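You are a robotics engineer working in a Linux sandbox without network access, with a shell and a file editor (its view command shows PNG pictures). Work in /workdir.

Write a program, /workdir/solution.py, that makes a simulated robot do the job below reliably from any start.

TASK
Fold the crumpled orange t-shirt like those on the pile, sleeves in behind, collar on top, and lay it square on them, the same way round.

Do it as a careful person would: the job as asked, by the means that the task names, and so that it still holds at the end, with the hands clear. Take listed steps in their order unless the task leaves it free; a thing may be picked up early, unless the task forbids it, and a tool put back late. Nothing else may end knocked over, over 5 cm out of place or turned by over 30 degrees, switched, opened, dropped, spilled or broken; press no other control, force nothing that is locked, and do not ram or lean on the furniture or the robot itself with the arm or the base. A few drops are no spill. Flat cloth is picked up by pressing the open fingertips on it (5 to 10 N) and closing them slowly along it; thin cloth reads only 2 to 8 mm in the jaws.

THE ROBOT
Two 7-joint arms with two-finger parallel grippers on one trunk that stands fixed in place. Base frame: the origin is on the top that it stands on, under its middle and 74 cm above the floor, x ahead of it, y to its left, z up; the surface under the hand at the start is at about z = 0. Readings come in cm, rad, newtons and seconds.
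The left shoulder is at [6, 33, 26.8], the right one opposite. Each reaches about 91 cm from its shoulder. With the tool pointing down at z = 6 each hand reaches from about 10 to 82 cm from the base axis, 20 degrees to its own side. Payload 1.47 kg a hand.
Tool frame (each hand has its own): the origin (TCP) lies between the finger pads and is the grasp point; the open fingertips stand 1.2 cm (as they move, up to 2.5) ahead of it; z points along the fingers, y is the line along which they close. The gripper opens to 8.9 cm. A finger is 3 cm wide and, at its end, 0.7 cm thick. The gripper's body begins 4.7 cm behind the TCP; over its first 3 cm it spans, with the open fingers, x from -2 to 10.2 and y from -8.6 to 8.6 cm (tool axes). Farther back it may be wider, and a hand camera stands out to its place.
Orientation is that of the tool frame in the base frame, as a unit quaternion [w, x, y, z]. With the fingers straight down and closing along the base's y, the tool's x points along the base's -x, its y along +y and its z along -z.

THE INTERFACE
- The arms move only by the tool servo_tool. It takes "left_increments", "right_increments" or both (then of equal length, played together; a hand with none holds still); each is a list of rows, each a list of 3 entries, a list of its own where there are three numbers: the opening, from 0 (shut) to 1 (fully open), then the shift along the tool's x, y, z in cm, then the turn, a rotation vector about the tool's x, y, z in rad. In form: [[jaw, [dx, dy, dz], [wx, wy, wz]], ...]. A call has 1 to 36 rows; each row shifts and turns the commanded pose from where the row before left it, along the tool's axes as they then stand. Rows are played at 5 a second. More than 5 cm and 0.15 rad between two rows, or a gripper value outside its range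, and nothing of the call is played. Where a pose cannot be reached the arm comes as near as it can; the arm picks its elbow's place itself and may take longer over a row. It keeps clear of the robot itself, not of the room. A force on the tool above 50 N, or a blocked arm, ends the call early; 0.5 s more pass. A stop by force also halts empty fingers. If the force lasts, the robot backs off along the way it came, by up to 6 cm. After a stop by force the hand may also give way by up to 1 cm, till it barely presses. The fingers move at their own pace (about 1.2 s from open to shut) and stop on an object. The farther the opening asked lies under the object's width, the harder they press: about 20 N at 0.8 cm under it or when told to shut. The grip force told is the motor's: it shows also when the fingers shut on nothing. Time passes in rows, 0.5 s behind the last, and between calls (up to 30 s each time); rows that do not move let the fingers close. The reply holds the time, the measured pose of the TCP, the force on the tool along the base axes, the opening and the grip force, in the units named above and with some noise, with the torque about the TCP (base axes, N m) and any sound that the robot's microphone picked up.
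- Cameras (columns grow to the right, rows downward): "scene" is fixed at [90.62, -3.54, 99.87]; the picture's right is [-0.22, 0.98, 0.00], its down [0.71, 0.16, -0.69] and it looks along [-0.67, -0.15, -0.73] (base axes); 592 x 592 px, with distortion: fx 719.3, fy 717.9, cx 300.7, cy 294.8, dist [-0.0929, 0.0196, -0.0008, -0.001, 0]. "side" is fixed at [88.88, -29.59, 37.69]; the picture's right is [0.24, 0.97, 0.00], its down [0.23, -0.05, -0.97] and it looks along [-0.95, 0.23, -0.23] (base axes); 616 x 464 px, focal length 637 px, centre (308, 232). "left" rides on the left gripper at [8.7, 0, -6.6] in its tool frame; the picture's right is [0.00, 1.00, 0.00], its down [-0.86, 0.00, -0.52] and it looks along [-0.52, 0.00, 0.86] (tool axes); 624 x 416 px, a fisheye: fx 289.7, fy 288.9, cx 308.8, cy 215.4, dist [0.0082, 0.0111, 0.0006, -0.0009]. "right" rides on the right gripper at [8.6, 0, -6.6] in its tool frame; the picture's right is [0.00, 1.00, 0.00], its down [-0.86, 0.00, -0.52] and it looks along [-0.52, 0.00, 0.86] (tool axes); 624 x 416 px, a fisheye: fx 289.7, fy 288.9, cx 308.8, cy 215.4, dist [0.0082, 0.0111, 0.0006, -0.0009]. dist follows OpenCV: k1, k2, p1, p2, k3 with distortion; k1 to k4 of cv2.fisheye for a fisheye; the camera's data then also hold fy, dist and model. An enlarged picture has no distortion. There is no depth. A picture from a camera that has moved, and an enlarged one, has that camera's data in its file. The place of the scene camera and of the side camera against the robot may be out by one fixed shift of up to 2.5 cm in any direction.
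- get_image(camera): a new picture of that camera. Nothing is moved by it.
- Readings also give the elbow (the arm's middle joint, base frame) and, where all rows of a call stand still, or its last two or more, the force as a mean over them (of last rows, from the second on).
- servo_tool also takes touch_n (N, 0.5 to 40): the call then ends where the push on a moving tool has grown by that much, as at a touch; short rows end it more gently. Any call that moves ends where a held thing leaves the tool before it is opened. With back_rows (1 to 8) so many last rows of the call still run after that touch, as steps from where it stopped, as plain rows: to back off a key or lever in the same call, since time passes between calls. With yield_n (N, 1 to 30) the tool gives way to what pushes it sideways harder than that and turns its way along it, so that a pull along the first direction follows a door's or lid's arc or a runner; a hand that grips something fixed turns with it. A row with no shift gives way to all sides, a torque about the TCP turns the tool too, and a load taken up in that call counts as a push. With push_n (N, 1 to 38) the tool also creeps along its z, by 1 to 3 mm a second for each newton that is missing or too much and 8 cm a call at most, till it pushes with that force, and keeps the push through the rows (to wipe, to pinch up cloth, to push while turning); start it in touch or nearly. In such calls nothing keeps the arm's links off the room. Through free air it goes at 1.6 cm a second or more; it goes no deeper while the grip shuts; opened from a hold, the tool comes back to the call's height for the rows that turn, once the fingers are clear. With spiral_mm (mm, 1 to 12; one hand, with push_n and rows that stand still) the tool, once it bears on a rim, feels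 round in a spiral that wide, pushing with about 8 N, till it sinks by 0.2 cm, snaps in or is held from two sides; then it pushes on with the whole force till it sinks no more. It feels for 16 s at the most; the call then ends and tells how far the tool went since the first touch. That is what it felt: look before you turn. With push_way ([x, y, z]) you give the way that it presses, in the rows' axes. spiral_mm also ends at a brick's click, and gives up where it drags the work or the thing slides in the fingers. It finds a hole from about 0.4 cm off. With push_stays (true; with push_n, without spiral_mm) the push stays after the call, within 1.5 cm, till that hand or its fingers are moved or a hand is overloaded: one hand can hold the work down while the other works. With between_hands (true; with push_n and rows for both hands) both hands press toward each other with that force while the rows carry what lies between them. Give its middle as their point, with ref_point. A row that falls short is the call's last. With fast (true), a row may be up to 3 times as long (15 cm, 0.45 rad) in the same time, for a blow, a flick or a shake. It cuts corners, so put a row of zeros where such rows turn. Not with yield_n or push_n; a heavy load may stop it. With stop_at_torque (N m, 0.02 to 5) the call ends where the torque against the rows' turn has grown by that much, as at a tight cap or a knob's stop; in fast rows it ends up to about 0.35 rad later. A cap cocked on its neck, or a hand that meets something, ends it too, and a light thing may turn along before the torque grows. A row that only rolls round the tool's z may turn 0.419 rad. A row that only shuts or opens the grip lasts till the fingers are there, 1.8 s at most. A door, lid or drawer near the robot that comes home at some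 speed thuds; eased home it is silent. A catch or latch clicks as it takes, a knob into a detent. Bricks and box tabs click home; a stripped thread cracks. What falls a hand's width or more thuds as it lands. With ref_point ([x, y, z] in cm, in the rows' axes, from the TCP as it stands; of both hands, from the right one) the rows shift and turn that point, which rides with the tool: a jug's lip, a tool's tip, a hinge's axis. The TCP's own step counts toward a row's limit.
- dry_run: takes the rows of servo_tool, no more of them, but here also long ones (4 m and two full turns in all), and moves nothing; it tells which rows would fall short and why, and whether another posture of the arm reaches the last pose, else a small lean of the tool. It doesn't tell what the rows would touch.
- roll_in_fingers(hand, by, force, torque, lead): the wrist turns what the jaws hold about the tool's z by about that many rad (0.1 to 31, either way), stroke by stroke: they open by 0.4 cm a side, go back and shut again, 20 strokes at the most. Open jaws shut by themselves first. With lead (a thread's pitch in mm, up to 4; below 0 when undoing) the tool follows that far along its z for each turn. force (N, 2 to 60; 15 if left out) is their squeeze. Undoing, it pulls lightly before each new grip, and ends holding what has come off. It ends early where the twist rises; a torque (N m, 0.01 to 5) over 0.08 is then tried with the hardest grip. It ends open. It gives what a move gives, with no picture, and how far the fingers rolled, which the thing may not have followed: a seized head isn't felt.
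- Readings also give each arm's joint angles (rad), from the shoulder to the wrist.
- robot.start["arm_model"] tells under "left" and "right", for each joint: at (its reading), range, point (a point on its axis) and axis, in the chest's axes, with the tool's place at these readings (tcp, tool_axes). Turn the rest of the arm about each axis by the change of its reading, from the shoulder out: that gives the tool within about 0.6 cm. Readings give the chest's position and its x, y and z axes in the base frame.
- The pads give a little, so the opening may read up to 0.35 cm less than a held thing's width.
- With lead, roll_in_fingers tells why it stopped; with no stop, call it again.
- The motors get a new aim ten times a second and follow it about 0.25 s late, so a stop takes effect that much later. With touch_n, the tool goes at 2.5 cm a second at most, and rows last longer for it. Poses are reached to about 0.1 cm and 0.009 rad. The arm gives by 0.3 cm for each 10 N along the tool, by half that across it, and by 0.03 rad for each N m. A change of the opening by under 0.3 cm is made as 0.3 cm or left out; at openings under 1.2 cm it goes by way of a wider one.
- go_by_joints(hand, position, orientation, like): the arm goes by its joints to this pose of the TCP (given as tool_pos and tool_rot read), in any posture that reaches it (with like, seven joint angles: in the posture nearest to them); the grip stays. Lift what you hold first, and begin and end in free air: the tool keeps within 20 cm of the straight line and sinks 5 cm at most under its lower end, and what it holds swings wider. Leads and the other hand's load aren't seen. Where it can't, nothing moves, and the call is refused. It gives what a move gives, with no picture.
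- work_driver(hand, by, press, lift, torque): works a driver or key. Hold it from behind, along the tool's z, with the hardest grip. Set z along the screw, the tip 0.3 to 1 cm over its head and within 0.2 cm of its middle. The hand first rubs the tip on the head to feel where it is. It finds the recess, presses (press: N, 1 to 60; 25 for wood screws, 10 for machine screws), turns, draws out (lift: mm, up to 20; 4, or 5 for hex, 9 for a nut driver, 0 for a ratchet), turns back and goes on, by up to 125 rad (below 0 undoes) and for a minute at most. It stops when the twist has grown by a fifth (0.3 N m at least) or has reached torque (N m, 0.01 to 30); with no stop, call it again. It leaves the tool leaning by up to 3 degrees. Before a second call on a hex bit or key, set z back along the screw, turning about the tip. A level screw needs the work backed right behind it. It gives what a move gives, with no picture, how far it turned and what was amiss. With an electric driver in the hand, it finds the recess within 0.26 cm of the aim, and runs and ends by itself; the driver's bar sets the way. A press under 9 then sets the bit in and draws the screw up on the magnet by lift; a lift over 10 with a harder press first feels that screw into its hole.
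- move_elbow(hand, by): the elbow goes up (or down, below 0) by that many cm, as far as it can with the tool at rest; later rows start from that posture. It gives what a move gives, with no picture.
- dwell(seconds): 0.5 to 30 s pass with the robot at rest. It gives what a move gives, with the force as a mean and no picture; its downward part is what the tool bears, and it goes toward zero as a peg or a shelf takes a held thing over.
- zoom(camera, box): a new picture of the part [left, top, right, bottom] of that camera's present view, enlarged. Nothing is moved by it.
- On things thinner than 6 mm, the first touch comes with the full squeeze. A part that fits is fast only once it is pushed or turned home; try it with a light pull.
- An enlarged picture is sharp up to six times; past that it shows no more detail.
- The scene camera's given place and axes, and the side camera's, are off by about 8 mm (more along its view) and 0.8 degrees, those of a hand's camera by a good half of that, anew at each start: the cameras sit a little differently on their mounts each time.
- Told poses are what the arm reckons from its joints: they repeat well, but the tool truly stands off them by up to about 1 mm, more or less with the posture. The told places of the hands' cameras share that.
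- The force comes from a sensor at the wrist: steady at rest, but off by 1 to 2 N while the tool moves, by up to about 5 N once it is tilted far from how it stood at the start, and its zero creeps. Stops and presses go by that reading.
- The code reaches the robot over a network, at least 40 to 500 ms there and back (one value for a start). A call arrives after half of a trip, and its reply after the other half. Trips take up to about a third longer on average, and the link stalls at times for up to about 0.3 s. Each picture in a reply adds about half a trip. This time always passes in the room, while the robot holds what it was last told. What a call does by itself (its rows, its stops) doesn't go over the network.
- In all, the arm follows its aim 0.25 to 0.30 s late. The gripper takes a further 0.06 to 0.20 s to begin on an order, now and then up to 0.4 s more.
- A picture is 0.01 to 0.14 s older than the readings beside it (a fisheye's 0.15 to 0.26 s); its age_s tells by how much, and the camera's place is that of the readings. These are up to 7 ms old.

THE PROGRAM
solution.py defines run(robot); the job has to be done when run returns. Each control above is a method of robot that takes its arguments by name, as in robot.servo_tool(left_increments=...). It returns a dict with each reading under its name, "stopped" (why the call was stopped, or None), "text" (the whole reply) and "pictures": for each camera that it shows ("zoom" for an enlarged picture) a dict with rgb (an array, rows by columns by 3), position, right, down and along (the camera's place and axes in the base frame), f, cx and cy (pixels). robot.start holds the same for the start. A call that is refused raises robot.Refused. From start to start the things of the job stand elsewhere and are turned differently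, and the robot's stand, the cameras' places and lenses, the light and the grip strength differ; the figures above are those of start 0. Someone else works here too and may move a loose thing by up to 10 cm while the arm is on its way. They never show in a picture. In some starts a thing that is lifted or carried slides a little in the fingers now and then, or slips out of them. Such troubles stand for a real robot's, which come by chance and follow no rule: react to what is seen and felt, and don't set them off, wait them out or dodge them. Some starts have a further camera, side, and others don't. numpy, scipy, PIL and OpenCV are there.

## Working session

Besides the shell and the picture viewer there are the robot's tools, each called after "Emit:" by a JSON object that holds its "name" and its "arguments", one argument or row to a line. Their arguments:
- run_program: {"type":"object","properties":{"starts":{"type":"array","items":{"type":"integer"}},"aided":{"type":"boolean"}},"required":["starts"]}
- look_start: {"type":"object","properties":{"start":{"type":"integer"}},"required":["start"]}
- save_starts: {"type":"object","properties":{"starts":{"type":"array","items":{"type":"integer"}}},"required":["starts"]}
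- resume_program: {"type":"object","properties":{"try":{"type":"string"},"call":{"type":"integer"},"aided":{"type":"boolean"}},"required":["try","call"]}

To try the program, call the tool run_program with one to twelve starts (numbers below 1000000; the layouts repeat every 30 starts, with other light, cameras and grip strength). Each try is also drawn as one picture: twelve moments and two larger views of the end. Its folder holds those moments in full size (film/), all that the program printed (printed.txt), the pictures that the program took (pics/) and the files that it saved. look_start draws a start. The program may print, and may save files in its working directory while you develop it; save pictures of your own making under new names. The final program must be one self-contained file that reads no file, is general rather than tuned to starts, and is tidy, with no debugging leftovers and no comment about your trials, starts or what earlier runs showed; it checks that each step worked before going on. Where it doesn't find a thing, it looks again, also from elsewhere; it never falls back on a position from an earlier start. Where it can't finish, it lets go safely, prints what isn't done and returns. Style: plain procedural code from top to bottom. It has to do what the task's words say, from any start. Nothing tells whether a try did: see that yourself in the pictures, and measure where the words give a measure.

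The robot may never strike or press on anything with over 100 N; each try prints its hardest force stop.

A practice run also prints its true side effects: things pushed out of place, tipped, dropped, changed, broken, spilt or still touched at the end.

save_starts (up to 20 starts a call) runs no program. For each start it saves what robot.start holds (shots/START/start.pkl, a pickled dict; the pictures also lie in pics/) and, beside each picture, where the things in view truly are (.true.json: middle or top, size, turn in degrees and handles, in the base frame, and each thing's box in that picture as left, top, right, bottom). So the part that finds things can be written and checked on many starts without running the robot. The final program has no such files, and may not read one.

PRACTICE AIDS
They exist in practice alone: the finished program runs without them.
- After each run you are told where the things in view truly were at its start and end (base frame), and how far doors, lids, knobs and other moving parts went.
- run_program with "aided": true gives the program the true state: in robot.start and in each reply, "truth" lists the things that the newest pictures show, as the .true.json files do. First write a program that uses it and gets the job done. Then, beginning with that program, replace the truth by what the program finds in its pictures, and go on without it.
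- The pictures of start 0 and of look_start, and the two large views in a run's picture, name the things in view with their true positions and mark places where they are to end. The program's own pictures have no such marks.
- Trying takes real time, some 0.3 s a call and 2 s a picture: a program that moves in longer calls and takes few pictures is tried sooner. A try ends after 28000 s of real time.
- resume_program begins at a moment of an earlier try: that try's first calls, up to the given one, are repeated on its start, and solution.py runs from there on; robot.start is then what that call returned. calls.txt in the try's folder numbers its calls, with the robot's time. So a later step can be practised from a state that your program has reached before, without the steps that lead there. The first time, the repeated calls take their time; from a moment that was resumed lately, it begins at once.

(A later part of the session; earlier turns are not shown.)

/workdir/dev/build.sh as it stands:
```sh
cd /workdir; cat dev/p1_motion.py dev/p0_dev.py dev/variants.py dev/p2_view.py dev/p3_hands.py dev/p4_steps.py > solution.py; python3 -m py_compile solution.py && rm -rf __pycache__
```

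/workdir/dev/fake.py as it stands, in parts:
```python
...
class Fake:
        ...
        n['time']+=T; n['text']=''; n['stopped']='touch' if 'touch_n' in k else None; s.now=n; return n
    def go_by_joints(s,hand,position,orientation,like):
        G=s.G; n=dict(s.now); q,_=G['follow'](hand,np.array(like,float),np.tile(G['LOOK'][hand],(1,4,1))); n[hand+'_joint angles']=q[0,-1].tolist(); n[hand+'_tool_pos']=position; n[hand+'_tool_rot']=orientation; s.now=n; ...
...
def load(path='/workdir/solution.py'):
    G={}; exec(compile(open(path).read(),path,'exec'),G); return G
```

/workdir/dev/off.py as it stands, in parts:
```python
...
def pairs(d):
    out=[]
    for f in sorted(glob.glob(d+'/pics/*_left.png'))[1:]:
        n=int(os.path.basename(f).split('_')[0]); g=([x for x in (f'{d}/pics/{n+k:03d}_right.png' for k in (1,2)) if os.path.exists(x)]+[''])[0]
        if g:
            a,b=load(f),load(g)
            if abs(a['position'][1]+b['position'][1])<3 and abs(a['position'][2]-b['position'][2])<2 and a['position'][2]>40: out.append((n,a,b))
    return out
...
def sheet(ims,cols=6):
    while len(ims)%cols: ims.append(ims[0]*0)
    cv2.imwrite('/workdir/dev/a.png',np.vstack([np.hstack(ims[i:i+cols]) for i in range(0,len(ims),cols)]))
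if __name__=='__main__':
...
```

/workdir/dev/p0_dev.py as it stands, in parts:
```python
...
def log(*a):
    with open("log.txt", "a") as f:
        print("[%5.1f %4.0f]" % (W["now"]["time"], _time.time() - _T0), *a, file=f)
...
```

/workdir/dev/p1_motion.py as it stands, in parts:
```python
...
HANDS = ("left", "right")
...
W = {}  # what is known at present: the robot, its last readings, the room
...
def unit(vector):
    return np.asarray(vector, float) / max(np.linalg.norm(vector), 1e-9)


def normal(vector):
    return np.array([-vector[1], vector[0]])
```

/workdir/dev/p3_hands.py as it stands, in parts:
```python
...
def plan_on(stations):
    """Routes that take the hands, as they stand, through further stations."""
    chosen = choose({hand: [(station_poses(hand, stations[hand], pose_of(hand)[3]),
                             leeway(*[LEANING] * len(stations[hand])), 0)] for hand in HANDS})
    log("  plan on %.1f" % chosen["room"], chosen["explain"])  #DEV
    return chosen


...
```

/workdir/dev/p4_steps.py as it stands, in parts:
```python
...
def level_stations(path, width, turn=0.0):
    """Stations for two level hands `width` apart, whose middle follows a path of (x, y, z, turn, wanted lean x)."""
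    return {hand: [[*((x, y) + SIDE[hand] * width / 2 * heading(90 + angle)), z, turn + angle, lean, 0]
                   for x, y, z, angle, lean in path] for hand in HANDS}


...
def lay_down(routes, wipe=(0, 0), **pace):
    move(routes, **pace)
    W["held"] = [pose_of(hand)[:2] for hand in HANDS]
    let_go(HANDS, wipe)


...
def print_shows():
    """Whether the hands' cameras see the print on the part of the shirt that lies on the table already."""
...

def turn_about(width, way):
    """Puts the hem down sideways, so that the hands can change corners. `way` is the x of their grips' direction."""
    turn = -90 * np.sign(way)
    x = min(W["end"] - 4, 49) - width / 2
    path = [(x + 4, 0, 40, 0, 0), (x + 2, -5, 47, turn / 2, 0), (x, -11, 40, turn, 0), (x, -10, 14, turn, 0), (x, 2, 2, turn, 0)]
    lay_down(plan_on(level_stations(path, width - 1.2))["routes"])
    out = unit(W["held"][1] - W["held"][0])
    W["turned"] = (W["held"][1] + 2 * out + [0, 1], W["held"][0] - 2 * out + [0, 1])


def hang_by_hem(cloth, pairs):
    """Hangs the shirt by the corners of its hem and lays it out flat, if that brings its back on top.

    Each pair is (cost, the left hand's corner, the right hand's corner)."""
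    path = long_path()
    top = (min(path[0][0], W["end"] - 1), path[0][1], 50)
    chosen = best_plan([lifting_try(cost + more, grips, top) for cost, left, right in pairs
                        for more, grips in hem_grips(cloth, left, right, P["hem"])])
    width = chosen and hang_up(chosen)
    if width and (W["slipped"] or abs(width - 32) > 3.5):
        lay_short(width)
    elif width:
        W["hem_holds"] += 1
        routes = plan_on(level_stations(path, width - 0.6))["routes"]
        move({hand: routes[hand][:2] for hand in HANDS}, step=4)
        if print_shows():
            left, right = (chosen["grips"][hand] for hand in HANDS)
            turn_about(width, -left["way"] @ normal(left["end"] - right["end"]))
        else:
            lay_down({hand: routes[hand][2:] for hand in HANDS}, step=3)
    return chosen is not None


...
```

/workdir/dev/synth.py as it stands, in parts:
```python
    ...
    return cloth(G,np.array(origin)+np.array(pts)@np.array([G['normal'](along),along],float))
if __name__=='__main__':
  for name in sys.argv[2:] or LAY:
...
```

```bash
cd /workdir; python3 - <<'E'
s=open('dev/p4_steps.py').read()
a=s.index('def turn_about'); b=s.index('def hang_by_hem')
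s=s[:a]+'''def turn_about(width, way):
    """Puts the hem down sideways, so that the hands can change corners. False if there is no room for that.

    `way` is the x of the direction in which the shirt lay from its hem when it was gripped, as the hands stand now."""
    x, plans = min(W["end"] - (7 if W["board"] else 4), 49) - width / 2, []
    for sign, y in ((1, 2), (-1, -6)):
        turn = -90 * sign * np.sign(way)
        path = [(x + 4, 0, 40, 0, 0), (x + 2, y - 7 * sign, 47, turn / 2, 0), (x, y - 13 * sign, 40, turn, 0),
                (x, y - 12 * sign, 14, turn, 0), (x, y, 2, turn, 0)]
        plans.append(dict(plan_on(level_stations(path, width - 1.2)), sign=sign))
    chosen = min(plans, key=lambda each: each["cost"] - 0.5 * each["sign"])
    if chosen["room"] > 0.3:
        lay_down(chosen["routes"])
        out, ahead = unit(W["held"][1] - W["held"][0]), np.array([0, chosen["sign"]])
        W["turned"] = (W["held"][1] + 2 * out + ahead, W["held"][0] - 2 * out + ahead)
    return chosen["room"] > 0.3


'''+s[b:]
s=s.replace('''        if print_shows():
            left, right = (chosen["grips"][hand] for hand in HANDS)
            turn_about(width, -left["way"] @ normal(left["end"] - right["end"]))
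        else:
''','''        left, right = (chosen["grips"][hand] for hand in HANDS)
        if not (print_shows() and turn_about(width, -left["way"] @ normal(left["end"] - right["end"]))):
''')
open('dev/p4_steps.py','w').write(s)
E
cat > dev/state.py <<'E'
"""state.py TRY LOOKNO 'dict(...)' -> variants.py with the state at that look; prints the call to resume from."""
import sys,pickle,base64,numpy as np
d=f'/workdir/runs/{sys.argv[1]}'; W=pickle.load(open(f'{d}/state{int(sys.argv[2]):02d}.pkl','rb'))
W['call']-=2
open('/workdir/dev/variants.py','w').write("STATE = %r\nRESUME = %r\n"%(base64.b64encode(pickle.dumps(W,protocol=2)),eval(sys.argv[3]) if len(sys.argv)>3 else {}))
L=open(d+'/calls.txt').read().split('\n'); print('call',W['call'],W['stage'],[l for l in L if l and abs(int(l.split()[0])-W['call'])<3])
E
echo > dev/variants.py; sh dev/build.sh; python3 dev/synth.py t B53 B58 A32 | grep -v "hems\|flat?\|first fold\|release [2-5]\|plan \['" | cut -c1-150
python3 - <<'E'
import sys,pickle,base64,numpy as np
sys.path.insert(0,'/workdir/dev'); import fake
G=fake.load(); W=G['W']; st=pickle.load(open('/workdir/shots/27/start.pkl','rb'))
G['learn_arms'](st); W.update(end=51.0,board=False,walls=[-18,200],jaw={'left':1.0,'right':1.0},held=[],missed=[],turned=None,hem_holds=0,stage='open',call=67)
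G['note_things']({'middle':np.array([30.87,32.01]),'along':np.array([-0.9994,-0.034]),'width':21.3,'length':23.6,'top':4.0},np.zeros((0,2)))
open('/workdir/dev/variants.py','w').write("STATE = %r\nRESUME = {'any face':1,'steps':5}\n"%base64.b64encode(pickle.dumps(W,protocol=2)))
E
sh dev/build.sh
cat > /tmp/t.py <<'E'
import sys,os,numpy as np
sys.path.insert(0,'/workdir/dev'); import fake,off
os.makedirs('/tmp/f',exist_ok=True); os.chdir('/tmp/f'); os.system('rm -f log.txt')
G=fake.load(); r=fake.Fake(G,int(sys.argv[1].split('start')[-1].split('_')[0])%30)
n,a,b=off.pairs('/workdir/runs/'+sys.argv[1])[int(sys.argv[2])]; r.pics={'left':a,'right':b,'scene':a}
G2=fake.load(); r2=fake.Fake(G2,27); G2['log']=lambda *a:None; G2['begin'](r2); G2['go_look'](); r.now=r.start=dict(r2.now,truth=r.start['truth'])
G['RESUME']['steps']=1; G['run'](r); os.system('grep -v "\]     " log.txt | cut -c1-260')
E
python3 /tmp/t.py 008_start27 -1
```

```text
B53 (np.float64(-40.5), np.float64(22.45))
        plan on 2.4 it2 bend 2.4 
   T None open cpu 2.6 sim 26.6 miss 0.2
        plan on 2.4 it2 bend 2.5 
        plan on -34.2 it0 bend 0.0 Ljoints -34.2@2 Lmast -3.2@3 Rwalls -0.2@4 = -0.4@3
        plan on -34.6 it0 bend 0.0 Lwalls -0.7@3 Rjoints -34.6@2 Rself 0.1@4 Rmast -0.0@3
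   turn None open cpu 2.9 sim 26.6 miss 0.6
[  6.3    0]   back 5.0 it0 bend 0.0 
[  7.6    0] LOOK 1 open area 1494 print 107 call 70 {'middle': [30.5, -2.75], 'along': [0.0, 1.0], 'width': 42.75, 'length': 47.75, 'fill': 0.73} {'own_corners': [[35.8, -6.4, 0.6], [33.9, -11.4, 0.2], [29.3, -6.3, 0.1], [33.0, -23.9, 0.7]], 'neck': [27.3, -1
[  7.6    0]   hems [(np.float64(0.6), [9.0, -20.0], [10.0, 14.0]), (np.float64(2.6), [43.0, 21.0], [10.0, 14.0])] corners [([10.0, 14.0], np.float64(0.28)), ([9.0, -20.0], np.float64(0.28)), ([41.0, -26.0], np.float64(0.28)), ([43.0, 21.0], np.float64(0.31)),
[  7.6    0]   flat? area 1494 length 42.0 sleeves [23.3 24.2] left [17.4 17.4 17.3 17.  17.  17.  16.9 16.9 16.8 18.4 17.4] right [16.9 17.  17.3 17.3 17.4 17.1 17.2 17.  17.  17.8 15.9]
[  7.6    1]   plan ['left', 'right'] room 2.3 cost 1.8 it5 bend 4.4  tilts [0, 0]
[  7.6    1]   plan ['right', 'left'] room 2.5 cost 1.9 it4 bend 8.1  tilts [1, 11]
[ 16.3    1]   plan release 2.4 it0 bend 0.0 
[ 18.4    1]   back 2.8 it2 bend 0.3 
[ 20.9    1] LOOK 2 one_side area 1494 print 107 call 80 {'middle': [30.5, -2.75], 'along': [0.0, 1.0], 'width': 42.75, 'length': 47.75, 'fill': 0.73} {'own_corners': [[35.8, -6.4, 0.6], [33.9, -11.4, 0.2], [29.3, -6.3, 0.1], [33.0, -23.9, 0.7]], 'neck': [27.3Traceback (most recent call last):
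  File "/workdir/dev/synth.py", line 41, in <module>
    t('turn',lambda:hem(c0,True)); a,b=W['turned']
                                   ^^^
TypeError: cannot unpack non-iterable NoneType object
/tmp/t.py:7: SyntaxWarning: invalid escape sequence '\]'
  G['RESUME']['steps']=1; G['run'](r); os.system('grep -v "\]     " log.txt | cut -c1-260')
```

Emit:
{"name": "resume_program", "arguments": {
  "try": "008_start27",
  "call": 67,
  "aided": true
}}

```text
start 27: the program ran to its end; ended at 224 s after 34 calls; force stops 0; side effects: none; picture: runs/009_start27/film.png
truly, at the start (base frame, cm): orange t-shirt middle [30.7, -9.5, 2.6], its own corners (two of the hem, then the upper outer ends) [[35.8, -6.4, 0.6], [33.9, -11.4, 0.2], [29.3, -6.3, 0.1], [33.0, -23.9, 0.7]], the middle of its top edge [27.3, -13.9, 0.2], 20% lying open
truly, at the end (base frame, cm): orange t-shirt middle [41.0, -0.9, 1.5], its own corners (two of the hem, then the upper outer ends) [[42.3, 1.6, 3.7], [47.8, -3.8, 1.2], [42.7, -3.4, 0.9], [45.7, 2.7, 2.1]], the middle of its top edge [52.3, -0.1, -0.9], 25% lying open
```

View /workdir/runs/009_start27/film.png

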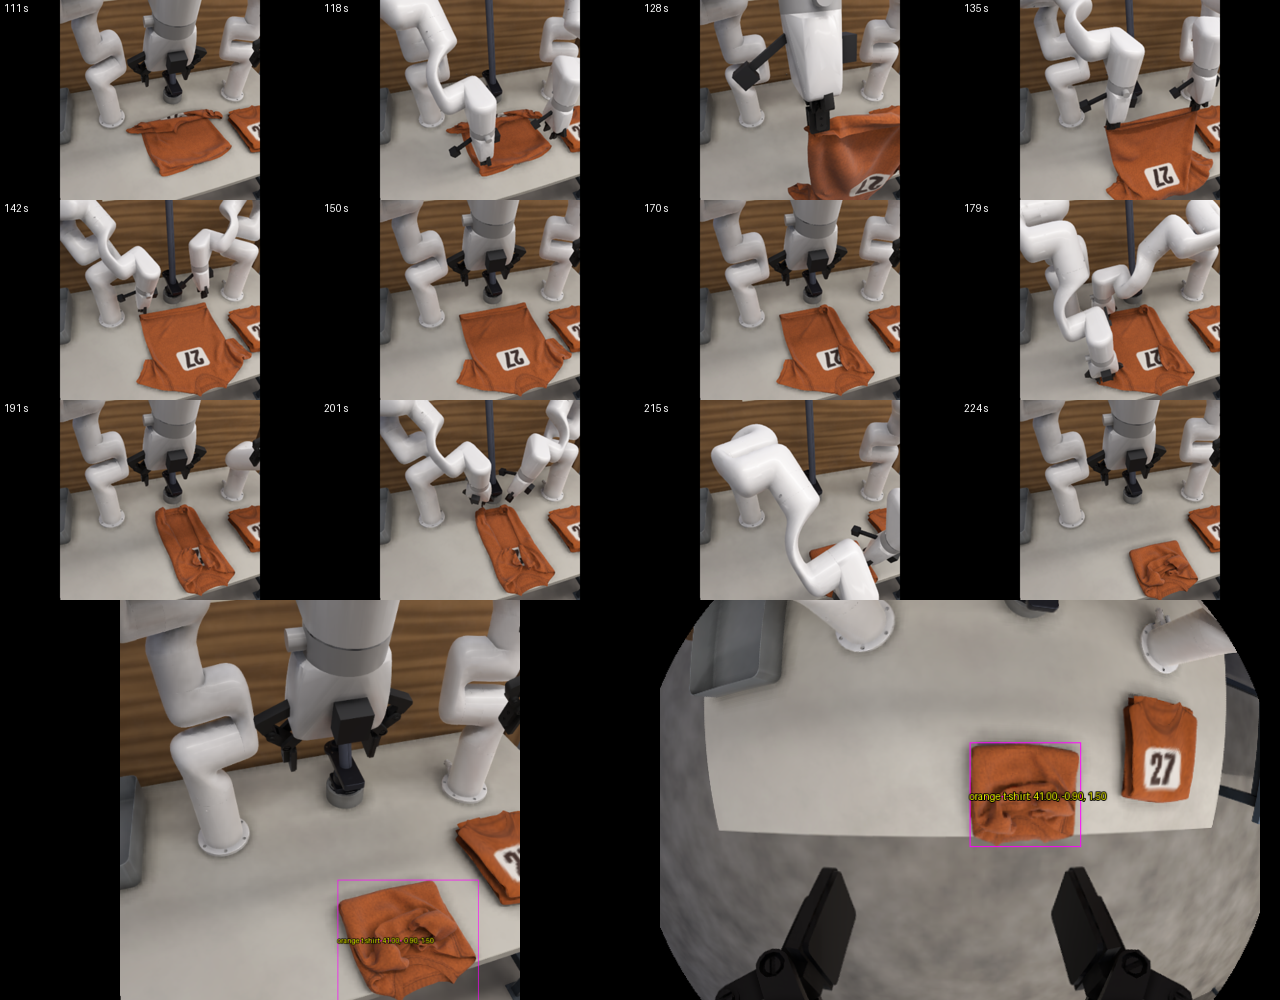

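```bash
cd /workdir; cut -c1-330 runs/009_start27/log.txt | grep -v "back [2-5]"; ls runs/009_start27 runs/009_start27/pics; tail -38 runs/009_start27/calls.txt | tr '\n' ';'
```

```text
[151.6  264]     l [36.0, 15.0, 43.5, -0.0, 16.1, 0.3] g8.87 F[-0.1, -0.6, 0.2] r [36.0, -15.0, 43.5, 360.2, 16.3, 0.3] g8.87 F[-0.1, 0.3, 0.3]
[151.6  269] LOOK 1 open area 1494 print 106 call 70 {'middle': [30.5, -2.75], 'along': [-0.0, 1.0], 'width': 42.75, 'length': 47.75, 'fill': 0.73} {'own_corners': [[12.0, 13.8, 0.7], [11.6, -18.3, 1.6], [41.6, -26.0, 0.1], [43.5, 21.4, 0.1]], 'neck': [51.0, 0.0, 0.2], 'top_z': 3.2, 'lies_open': 0.84, 'centre': [29.9, -1.9, 0.5]
[151.6  269]   hems [(np.float64(0.6), [10.0, 14.0], [9.0, -20.0]), (np.float64(2.4), [43.0, 21.0], [10.0, 14.0])] corners [([9.0, -20.0], np.float64(0.28)), ([41.0, -26.0], np.float64(0.29)), ([10.0, 14.0], np.float64(0.29)), ([43.0, 21.0], np.float64(0.31)), ([34.0, 19.0], np.float64(0.38)), ([34.0, -22.0], np.float64(0.38))]
[151.6  269]   flat? area 1494 length 42.0 sleeves [23.4 24.1] left [17.4 17.3 17.3 17.  17.  17.  16.9 16.9 16.9 18.4 17.4] right [17.  17.  17.3 17.3 17.4 17.1 17.2 17.  17.  17.8 15.8]
[151.6  269]   plan ['left', 'right'] room 2.7 cost 1.1 it4 bend 4.7  tilts [0, 0]
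[155.5  273]     l [42.1, 18.6, 9.9, 1.7, 0.2, -0.3] g4.23 F[0.5, 0.2, 0.6] r [11.8, 12.7, 9.8, 362.1, 0.5, 0.2] g2.84 F[0.3, 0.4, 0.6]
[157.1  280]     l [42.1, 18.6, 0.7, 1.7, -0.3, -0.2] g4.23 F[0.0, 0.1, 0.7] r [11.7, 12.8, 0.8, 361.6, 0.1, 0.1] g2.84 F[-0.4, 0.3, 1.0]
[158.7  297]     l [42.2, 18.5, 0.3, 1.7, -0.7, 0.1] g4.23 F[-0.6, -0.1, 4.8] r [11.7, 12.9, 0.5, 361.6, -0.0, 0.1] g2.87 F[-0.3, -1.5, 6.9]
[160.9  320]     l [42.4, 16.4, 0.3, 2.1, -0.7, 0.2] g0.41 F[-0.3, 0.7, 7.2] r [11.8, 11.6, 0.6, 361.8, -0.1, -0.5] g0.49 F[-0.3, 1.6, 5.5]
[163.6  354]     l [42.8, 1.3, 1.4, 1.5, 7.3, -24.7] g0.35 F[0.1, -0.3, 0.5] r [12.3, 2.5, 1.5, 361.5, 26.0, -17.2] g0.49 F[0.0, 0.4, 1.1]
[163.6  354]   plan release 2.6 it1 bend 0.1 
[166.0  377]     l [43.1, -1.6, 9.4, 1.6, 9.3, -22.5] g3.97 F[0.2, -0.4, 0.2] r [12.5, -0.6, 9.5, 361.8, 24.5, -14.7] g3.97 F[-0.3, 0.0, 0.6]
[169.7  386]     l [36.0, 14.9, 43.4, -0.0, 16.1, 0.3] g8.87 F[-0.3, -0.5, 0.2] r [36.0, -14.8, 43.5, 360.0, 16.1, 0.3] g8.87 F[0.0, 0.3, 0.2]
[169.7  392] LOOK 2 one_side area 1202 print 75 call 79 {'middle': [30.38, -7.88], 'along': [-1.0, 0.0], 'width': 37.5, 'length': 43.0, 'fill': 0.75} {'own_corners': [[12.4, 1.2, 2.4], [11.1, -18.2, 1.5], [41.6, -26.0, 0.1], [43.4, 2.0, 2.0]], 'neck': [50.8, 0.3, 0.2], 'top_z': 4.5, 'lies_open': 0.68, 'centre': [29.8, -4.3, 0.7]
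[169.7  392]   first fold [10.1 12.3] [10.1, 10.5, 10.7, 10.7, 10.6, 10.8, 11.0, 10.9, 11.1, 11.0, 10.9, 10.9, 11.1, 11.3, 11.7, 11.9, 12.3, 12.5] [16.5, 16.8, 16.9, 16.9, 17.0, 17.1, 17.1, 17.0, 17.0]
[169.7  392]   plan ['right', 'left'] room 2.7 cost 0.9 it4 bend 2.8  tilts [0, 9]
[175.7  399]     l [10.9, -17.6, 9.7, 182.0, 13.4, 8.3] g2.75 F[-0.4, -0.4, 0.2] r [40.4, -23.5, 9.8, 361.7, -0.3, -0.3] g4.21 F[0.0, 0.3, 0.3]
[177.3  406]     r [40.3, -23.5, 0.8, 361.9, 0.5, 0.2] g4.21 F[-0.5, 0.1, 0.6] l [10.9, -17.9, 1.1, 182.1, 8.9, 0.4] g2.75 F[-0.1, -0.2, 0.7]
[178.9  424]     r [40.4, -23.5, 0.2, 362.1, 0.3, 0.2] g4.21 F[-0.6, -0.4, 4.7] l [10.8, -17.9, 0.6, 182.0, 8.8, 0.4] g2.81 F[0.6, 0.8, 6.0]
[181.0  451]     r [40.5, -21.4, 0.3, 361.9, 0.1, 0.1] g0.49 F[0.3, -1.1, 6.3] l [10.8, -16.7, 0.5, 182.1, 8.6, 0.7] g0.32 F[0.1, -0.4, 7.5]
[184.2  486]     r [40.0, -2.3, 1.5, 362.0, -0.1, 25.1] g0.43 F[-0.2, -0.5, -0.1] l [10.8, -7.4, 1.6, 182.1, 9.4, 16.2] g0.32 F[-0.5, -0.1, 1.2]
[184.2  486]   plan release 2.5 it0 bend 0.0 
[187.6  521]     l [10.8, -4.4, 9.5, 181.7, 9.8, 16.3] g4.00 F[-0.4, -0.1, -0.1] r [39.9, 0.7, 9.5, 362.2, -0.1, 24.8] g3.97 F[0.2, -0.3, -0.2]
[191.2  530]     l [35.9, 14.9, 43.6, 0.1, 15.9, 0.2] g8.87 F[-0.1, -0.8, 0.2] r [36.1, -15.0, 43.6, 360.0, 16.1, 0.1] g8.84 F[-0.2, 0.2, 0.7]
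[195.2  544] LOOK 3 both_sides area 860 print 14 call 89 {'middle': [29.72, -1.32], 'along': [1.0, 0.07], 'width': 22.07, 'length': 43.67, 'fill': 0.89} {'own_corners': [[12.4, 1.2, 2.4], [10.7, -7.5, 2.0], [40.7, -3.5, 1.5], [43.3, 3.3, 2.5]], 'neck': [50.8, 0.3, 0.2], 'top_z': 5.2, 'lies_open': 0.49, 'centre': [29.8, -1.6, 0.9
[195.2  546]   plan ['left', 'right'] room -2.1 cost 12.1 it5 bend 17.4 Lmast 1.7@2 Lwalls 2.1@1 Rself 1.3@2 Rwalls 1.4@2 = -2.1@1 tilts [8, 3]
[195.2  546]   plan ['left', 'right'] room -2.7 cost 13.3 it2 bend 8.2 Rself -0.3@2 Rmast -0.1@2 Rwalls -2.5@1 = -2.7@6 tilts [13, 2]
[195.2  547]   plan ['left', 'right'] room 2.0 cost 5.8 it4 bend 18.7 Rjoints 2.0@2 Rself 2.0@2 tilts [26, 11]
[201.4  554]     l [12.0, 4.7, 10.2, 39.4, 16.6, 11.3] g3.97 F[-0.8, -0.3, -0.4] r [11.3, -10.8, 10.1, 328.9, 19.6, -2.6] g4.00 F[-0.6, 0.0, -0.2]
[202.9  563]     l [12.2, 4.8, 1.8, 39.0, 20.2, 16.7] g3.97 F[-0.5, -0.4, 0.1] r [11.3, -10.9, 1.4, 329.1, 10.1, -6.2] g4.03 F[-0.2, 0.5, 0.6]
[204.5  582]     l [11.9, 4.5, 1.1, 39.0, 20.0, 16.8] g3.97 F[-0.1, 0.0, 1.5] r [11.2, -10.8, 0.8, 329.1, 10.0, -6.5] g4.03 F[0.7, 0.0, 2.0]
[206.7  610]     l [13.2, 2.8, 1.1, 38.9, 20.1, 17.1] g0.84 F[-1.8, 1.4, 9.1] r [12.3, -9.0, 0.8, 329.0, 9.9, -6.4] g0.87 F[-0.8, -1.4, 7.7]
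[210.9  658]     l [41.5, 5.2, 1.8, 39.2, 16.7, 9.4] g0.81 F[-2.5, -1.0, 7.1] r [44.3, -6.8, 1.7, 329.1, 33.1, -8.2] g0.84 F[-1.0, 0.2, 5.6]
[210.9  658]   plan release 2.5 it0 bend 0.0 
[214.9  730]     l [44.3, 5.5, 9.5, 39.2, 16.6, 9.1] g4.00 F[0.0, 0.0, -0.3] r [47.2, -6.7, 9.4, 329.1, 32.9, -8.1] g4.03 F[0.5, 0.6, -0.2]
[218.1  743]     l [36.1, 14.9, 43.4, -0.3, 16.2, -0.0] g8.87 F[-0.1, -0.4, 0.0] r [36.3, -15.0, 43.5, 360.0, 16.3, 0.1] g8.87 F[0.0, 0.2, 0.4]
[218.1  748] LOOK 4 halved area 428 print 0 call 98 {'middle': [42.04, -0.56], 'along': [-0.02, 1.0], 'width': 20.49, 'length': 22.68, 'fill': 0.92} {'own_corners': [[42.3, 1.6, 3.7], [47.8, -3.8, 1.2], [42.7, -3.4, 0.9], [45.7, 2.7, 2.1]], 'neck': [52.3, -0.1, -0.9], 'top_z': 6.8, 'lies_open': 0.25, 'centre': [41.0, -0.9, 1.5]}
[222.0  751]     l [36.0, 15.0, 43.5, 0.2, 15.7, 0.3] g8.87 F[-0.1, -0.5, 0.0] r [35.9, -14.9, 43.6, 360.1, 16.1, -0.1] g8.87 F[0.2, 0.4, -0.1]
[222.0  756] LOOK 5 halved area 427 print 0 call 101 {'middle': [42.06, -0.57], 'along': [-0.02, 1.0], 'width': 20.46, 'length': 22.66, 'fill': 0.92} {'own_corners': [[42.3, 1.6, 3.7], [47.8, -3.8, 1.2], [42.7, -3.4, 0.9], [45.7, 2.7, 2.1]], 'neck': [52.3, -0.1, -0.9], 'top_z': 6.8, 'lies_open': 0.25, 'centre': [41.0, -0.9, 1.5]
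runs/009_start27:
calls.txt
film
film.png
log.txt
pics
printed.txt
solution.py
state01.pkl
state02.pkl
state03.pkl
state04.pkl
state05.pkl
v01_open.png
v02_one_side.png
v03_both_sides.png
v04_halved.png
v05_halved.png

runs/009_start27/pics:
093_left.json
093_left.png
094_right.json
094_right.png
104_left.json
104_left.png
105_right.json
105_right.png
116_left.json
116_left.png
117_right.json
117_right.png
127_left.json
127_left.png
128_right.json
128_right.png
130_left.json
130_left.png
131_right.json
131_right.png
64 141.9 s servo_tool;65 146.3 s servo_tool;66 147.8 s go_by_joints;67 150.0 s go_by_joints;68 151.6 s servo_tool;69 152.1 s get_image;70 152.8 s get_image;71 155.5 s servo_tool;72 157.1 s servo_tool;73 158.7 s servo_tool;74 160.9 s servo_tool;75 163.6 s servo_tool;76 166.0 s servo_tool;77 169.7 s servo_tool;78 170.1 s get_image;79 170.9 s get_image;80 175.7 s servo_tool;81 177.3 s servo_tool;82 178.9 s servo_tool;83 181.0 s servo_tool;84 184.2 s servo_tool;85 187.6 s servo_tool;86 191.2 s servo_tool;87 195.2 s go_by_joints;88 195.6 s get_image;89 196.3 s get_image;90 201.4 s servo_tool;91 202.9 s servo_tool;92 204.5 s servo_tool;93 206.7 s servo_tool;94 210.9 s servo_tool;95 214.9 s servo_tool;96 218.1 s servo_tool;97 218.6 s get_image;98 219.3 s get_image;99 222.0 s servo_tool;100 222.5 s get_image;101 223.2 s get_image;
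```

```bash
cd /workdir; cat > dev/big.py <<'E'
"""big.py TRY n1 n2 ... : enlarged top views of hand pictures (numbers in pics/) -> dev/a.png"""
import sys,glob,cv2,numpy as np
sys.path.insert(0,'/workdir/dev'); from cam import load
def view(p,h,x0,x1,y0,y1,res=0.1):
    X,Y=np.meshgrid(np.arange(x0,x1,res),np.arange(y0,y1,res),indexing='ij')
    o=np.dstack([X,Y,np.full(X.shape,h)])-p['position']; x,y,z=o@p['right'],o@p['down'],o@p['along']
    r=np.hypot(x,y)+1e-9; a=np.arctan2(r,z); s=a*np.polyval(np.r_[p['dist'][::-1],1],a*a)/r
    im=cv2.remap(np.ascontiguousarray(p['rgb']),(p['cx']+p['f']*x*s).astype('f'),(p['cy']+p['fy']*y*s).astype('f'),cv2.INTER_CUBIC)[:,:,::-1].copy()
    for v in range(int(np.ceil(x0/10))*10,int(x1),10): cv2.putText(im,'-%d'%v,(0,int((v-x0)/res)+4),0,.4,(255,0,0))
    for v in range(int(np.ceil(y0/10))*10,int(y1),10): cv2.putText(im,'|%d'%v,(int((v-y0)/res),10),0,.4,(255,0,0))
    return im
if __name__=='__main__':
    d='/workdir/runs/'+sys.argv[1]
    cv2.imwrite('/workdir/dev/a.png',np.hstack([view(load(glob.glob(f'{d}/pics/{int(n):03d}_*.png')[0]),1.5,4,58,-28,18) for n in sys.argv[2:]]))
E
python3 dev/big.py 009_start27 105 117 128
```

```text
(no output)
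```

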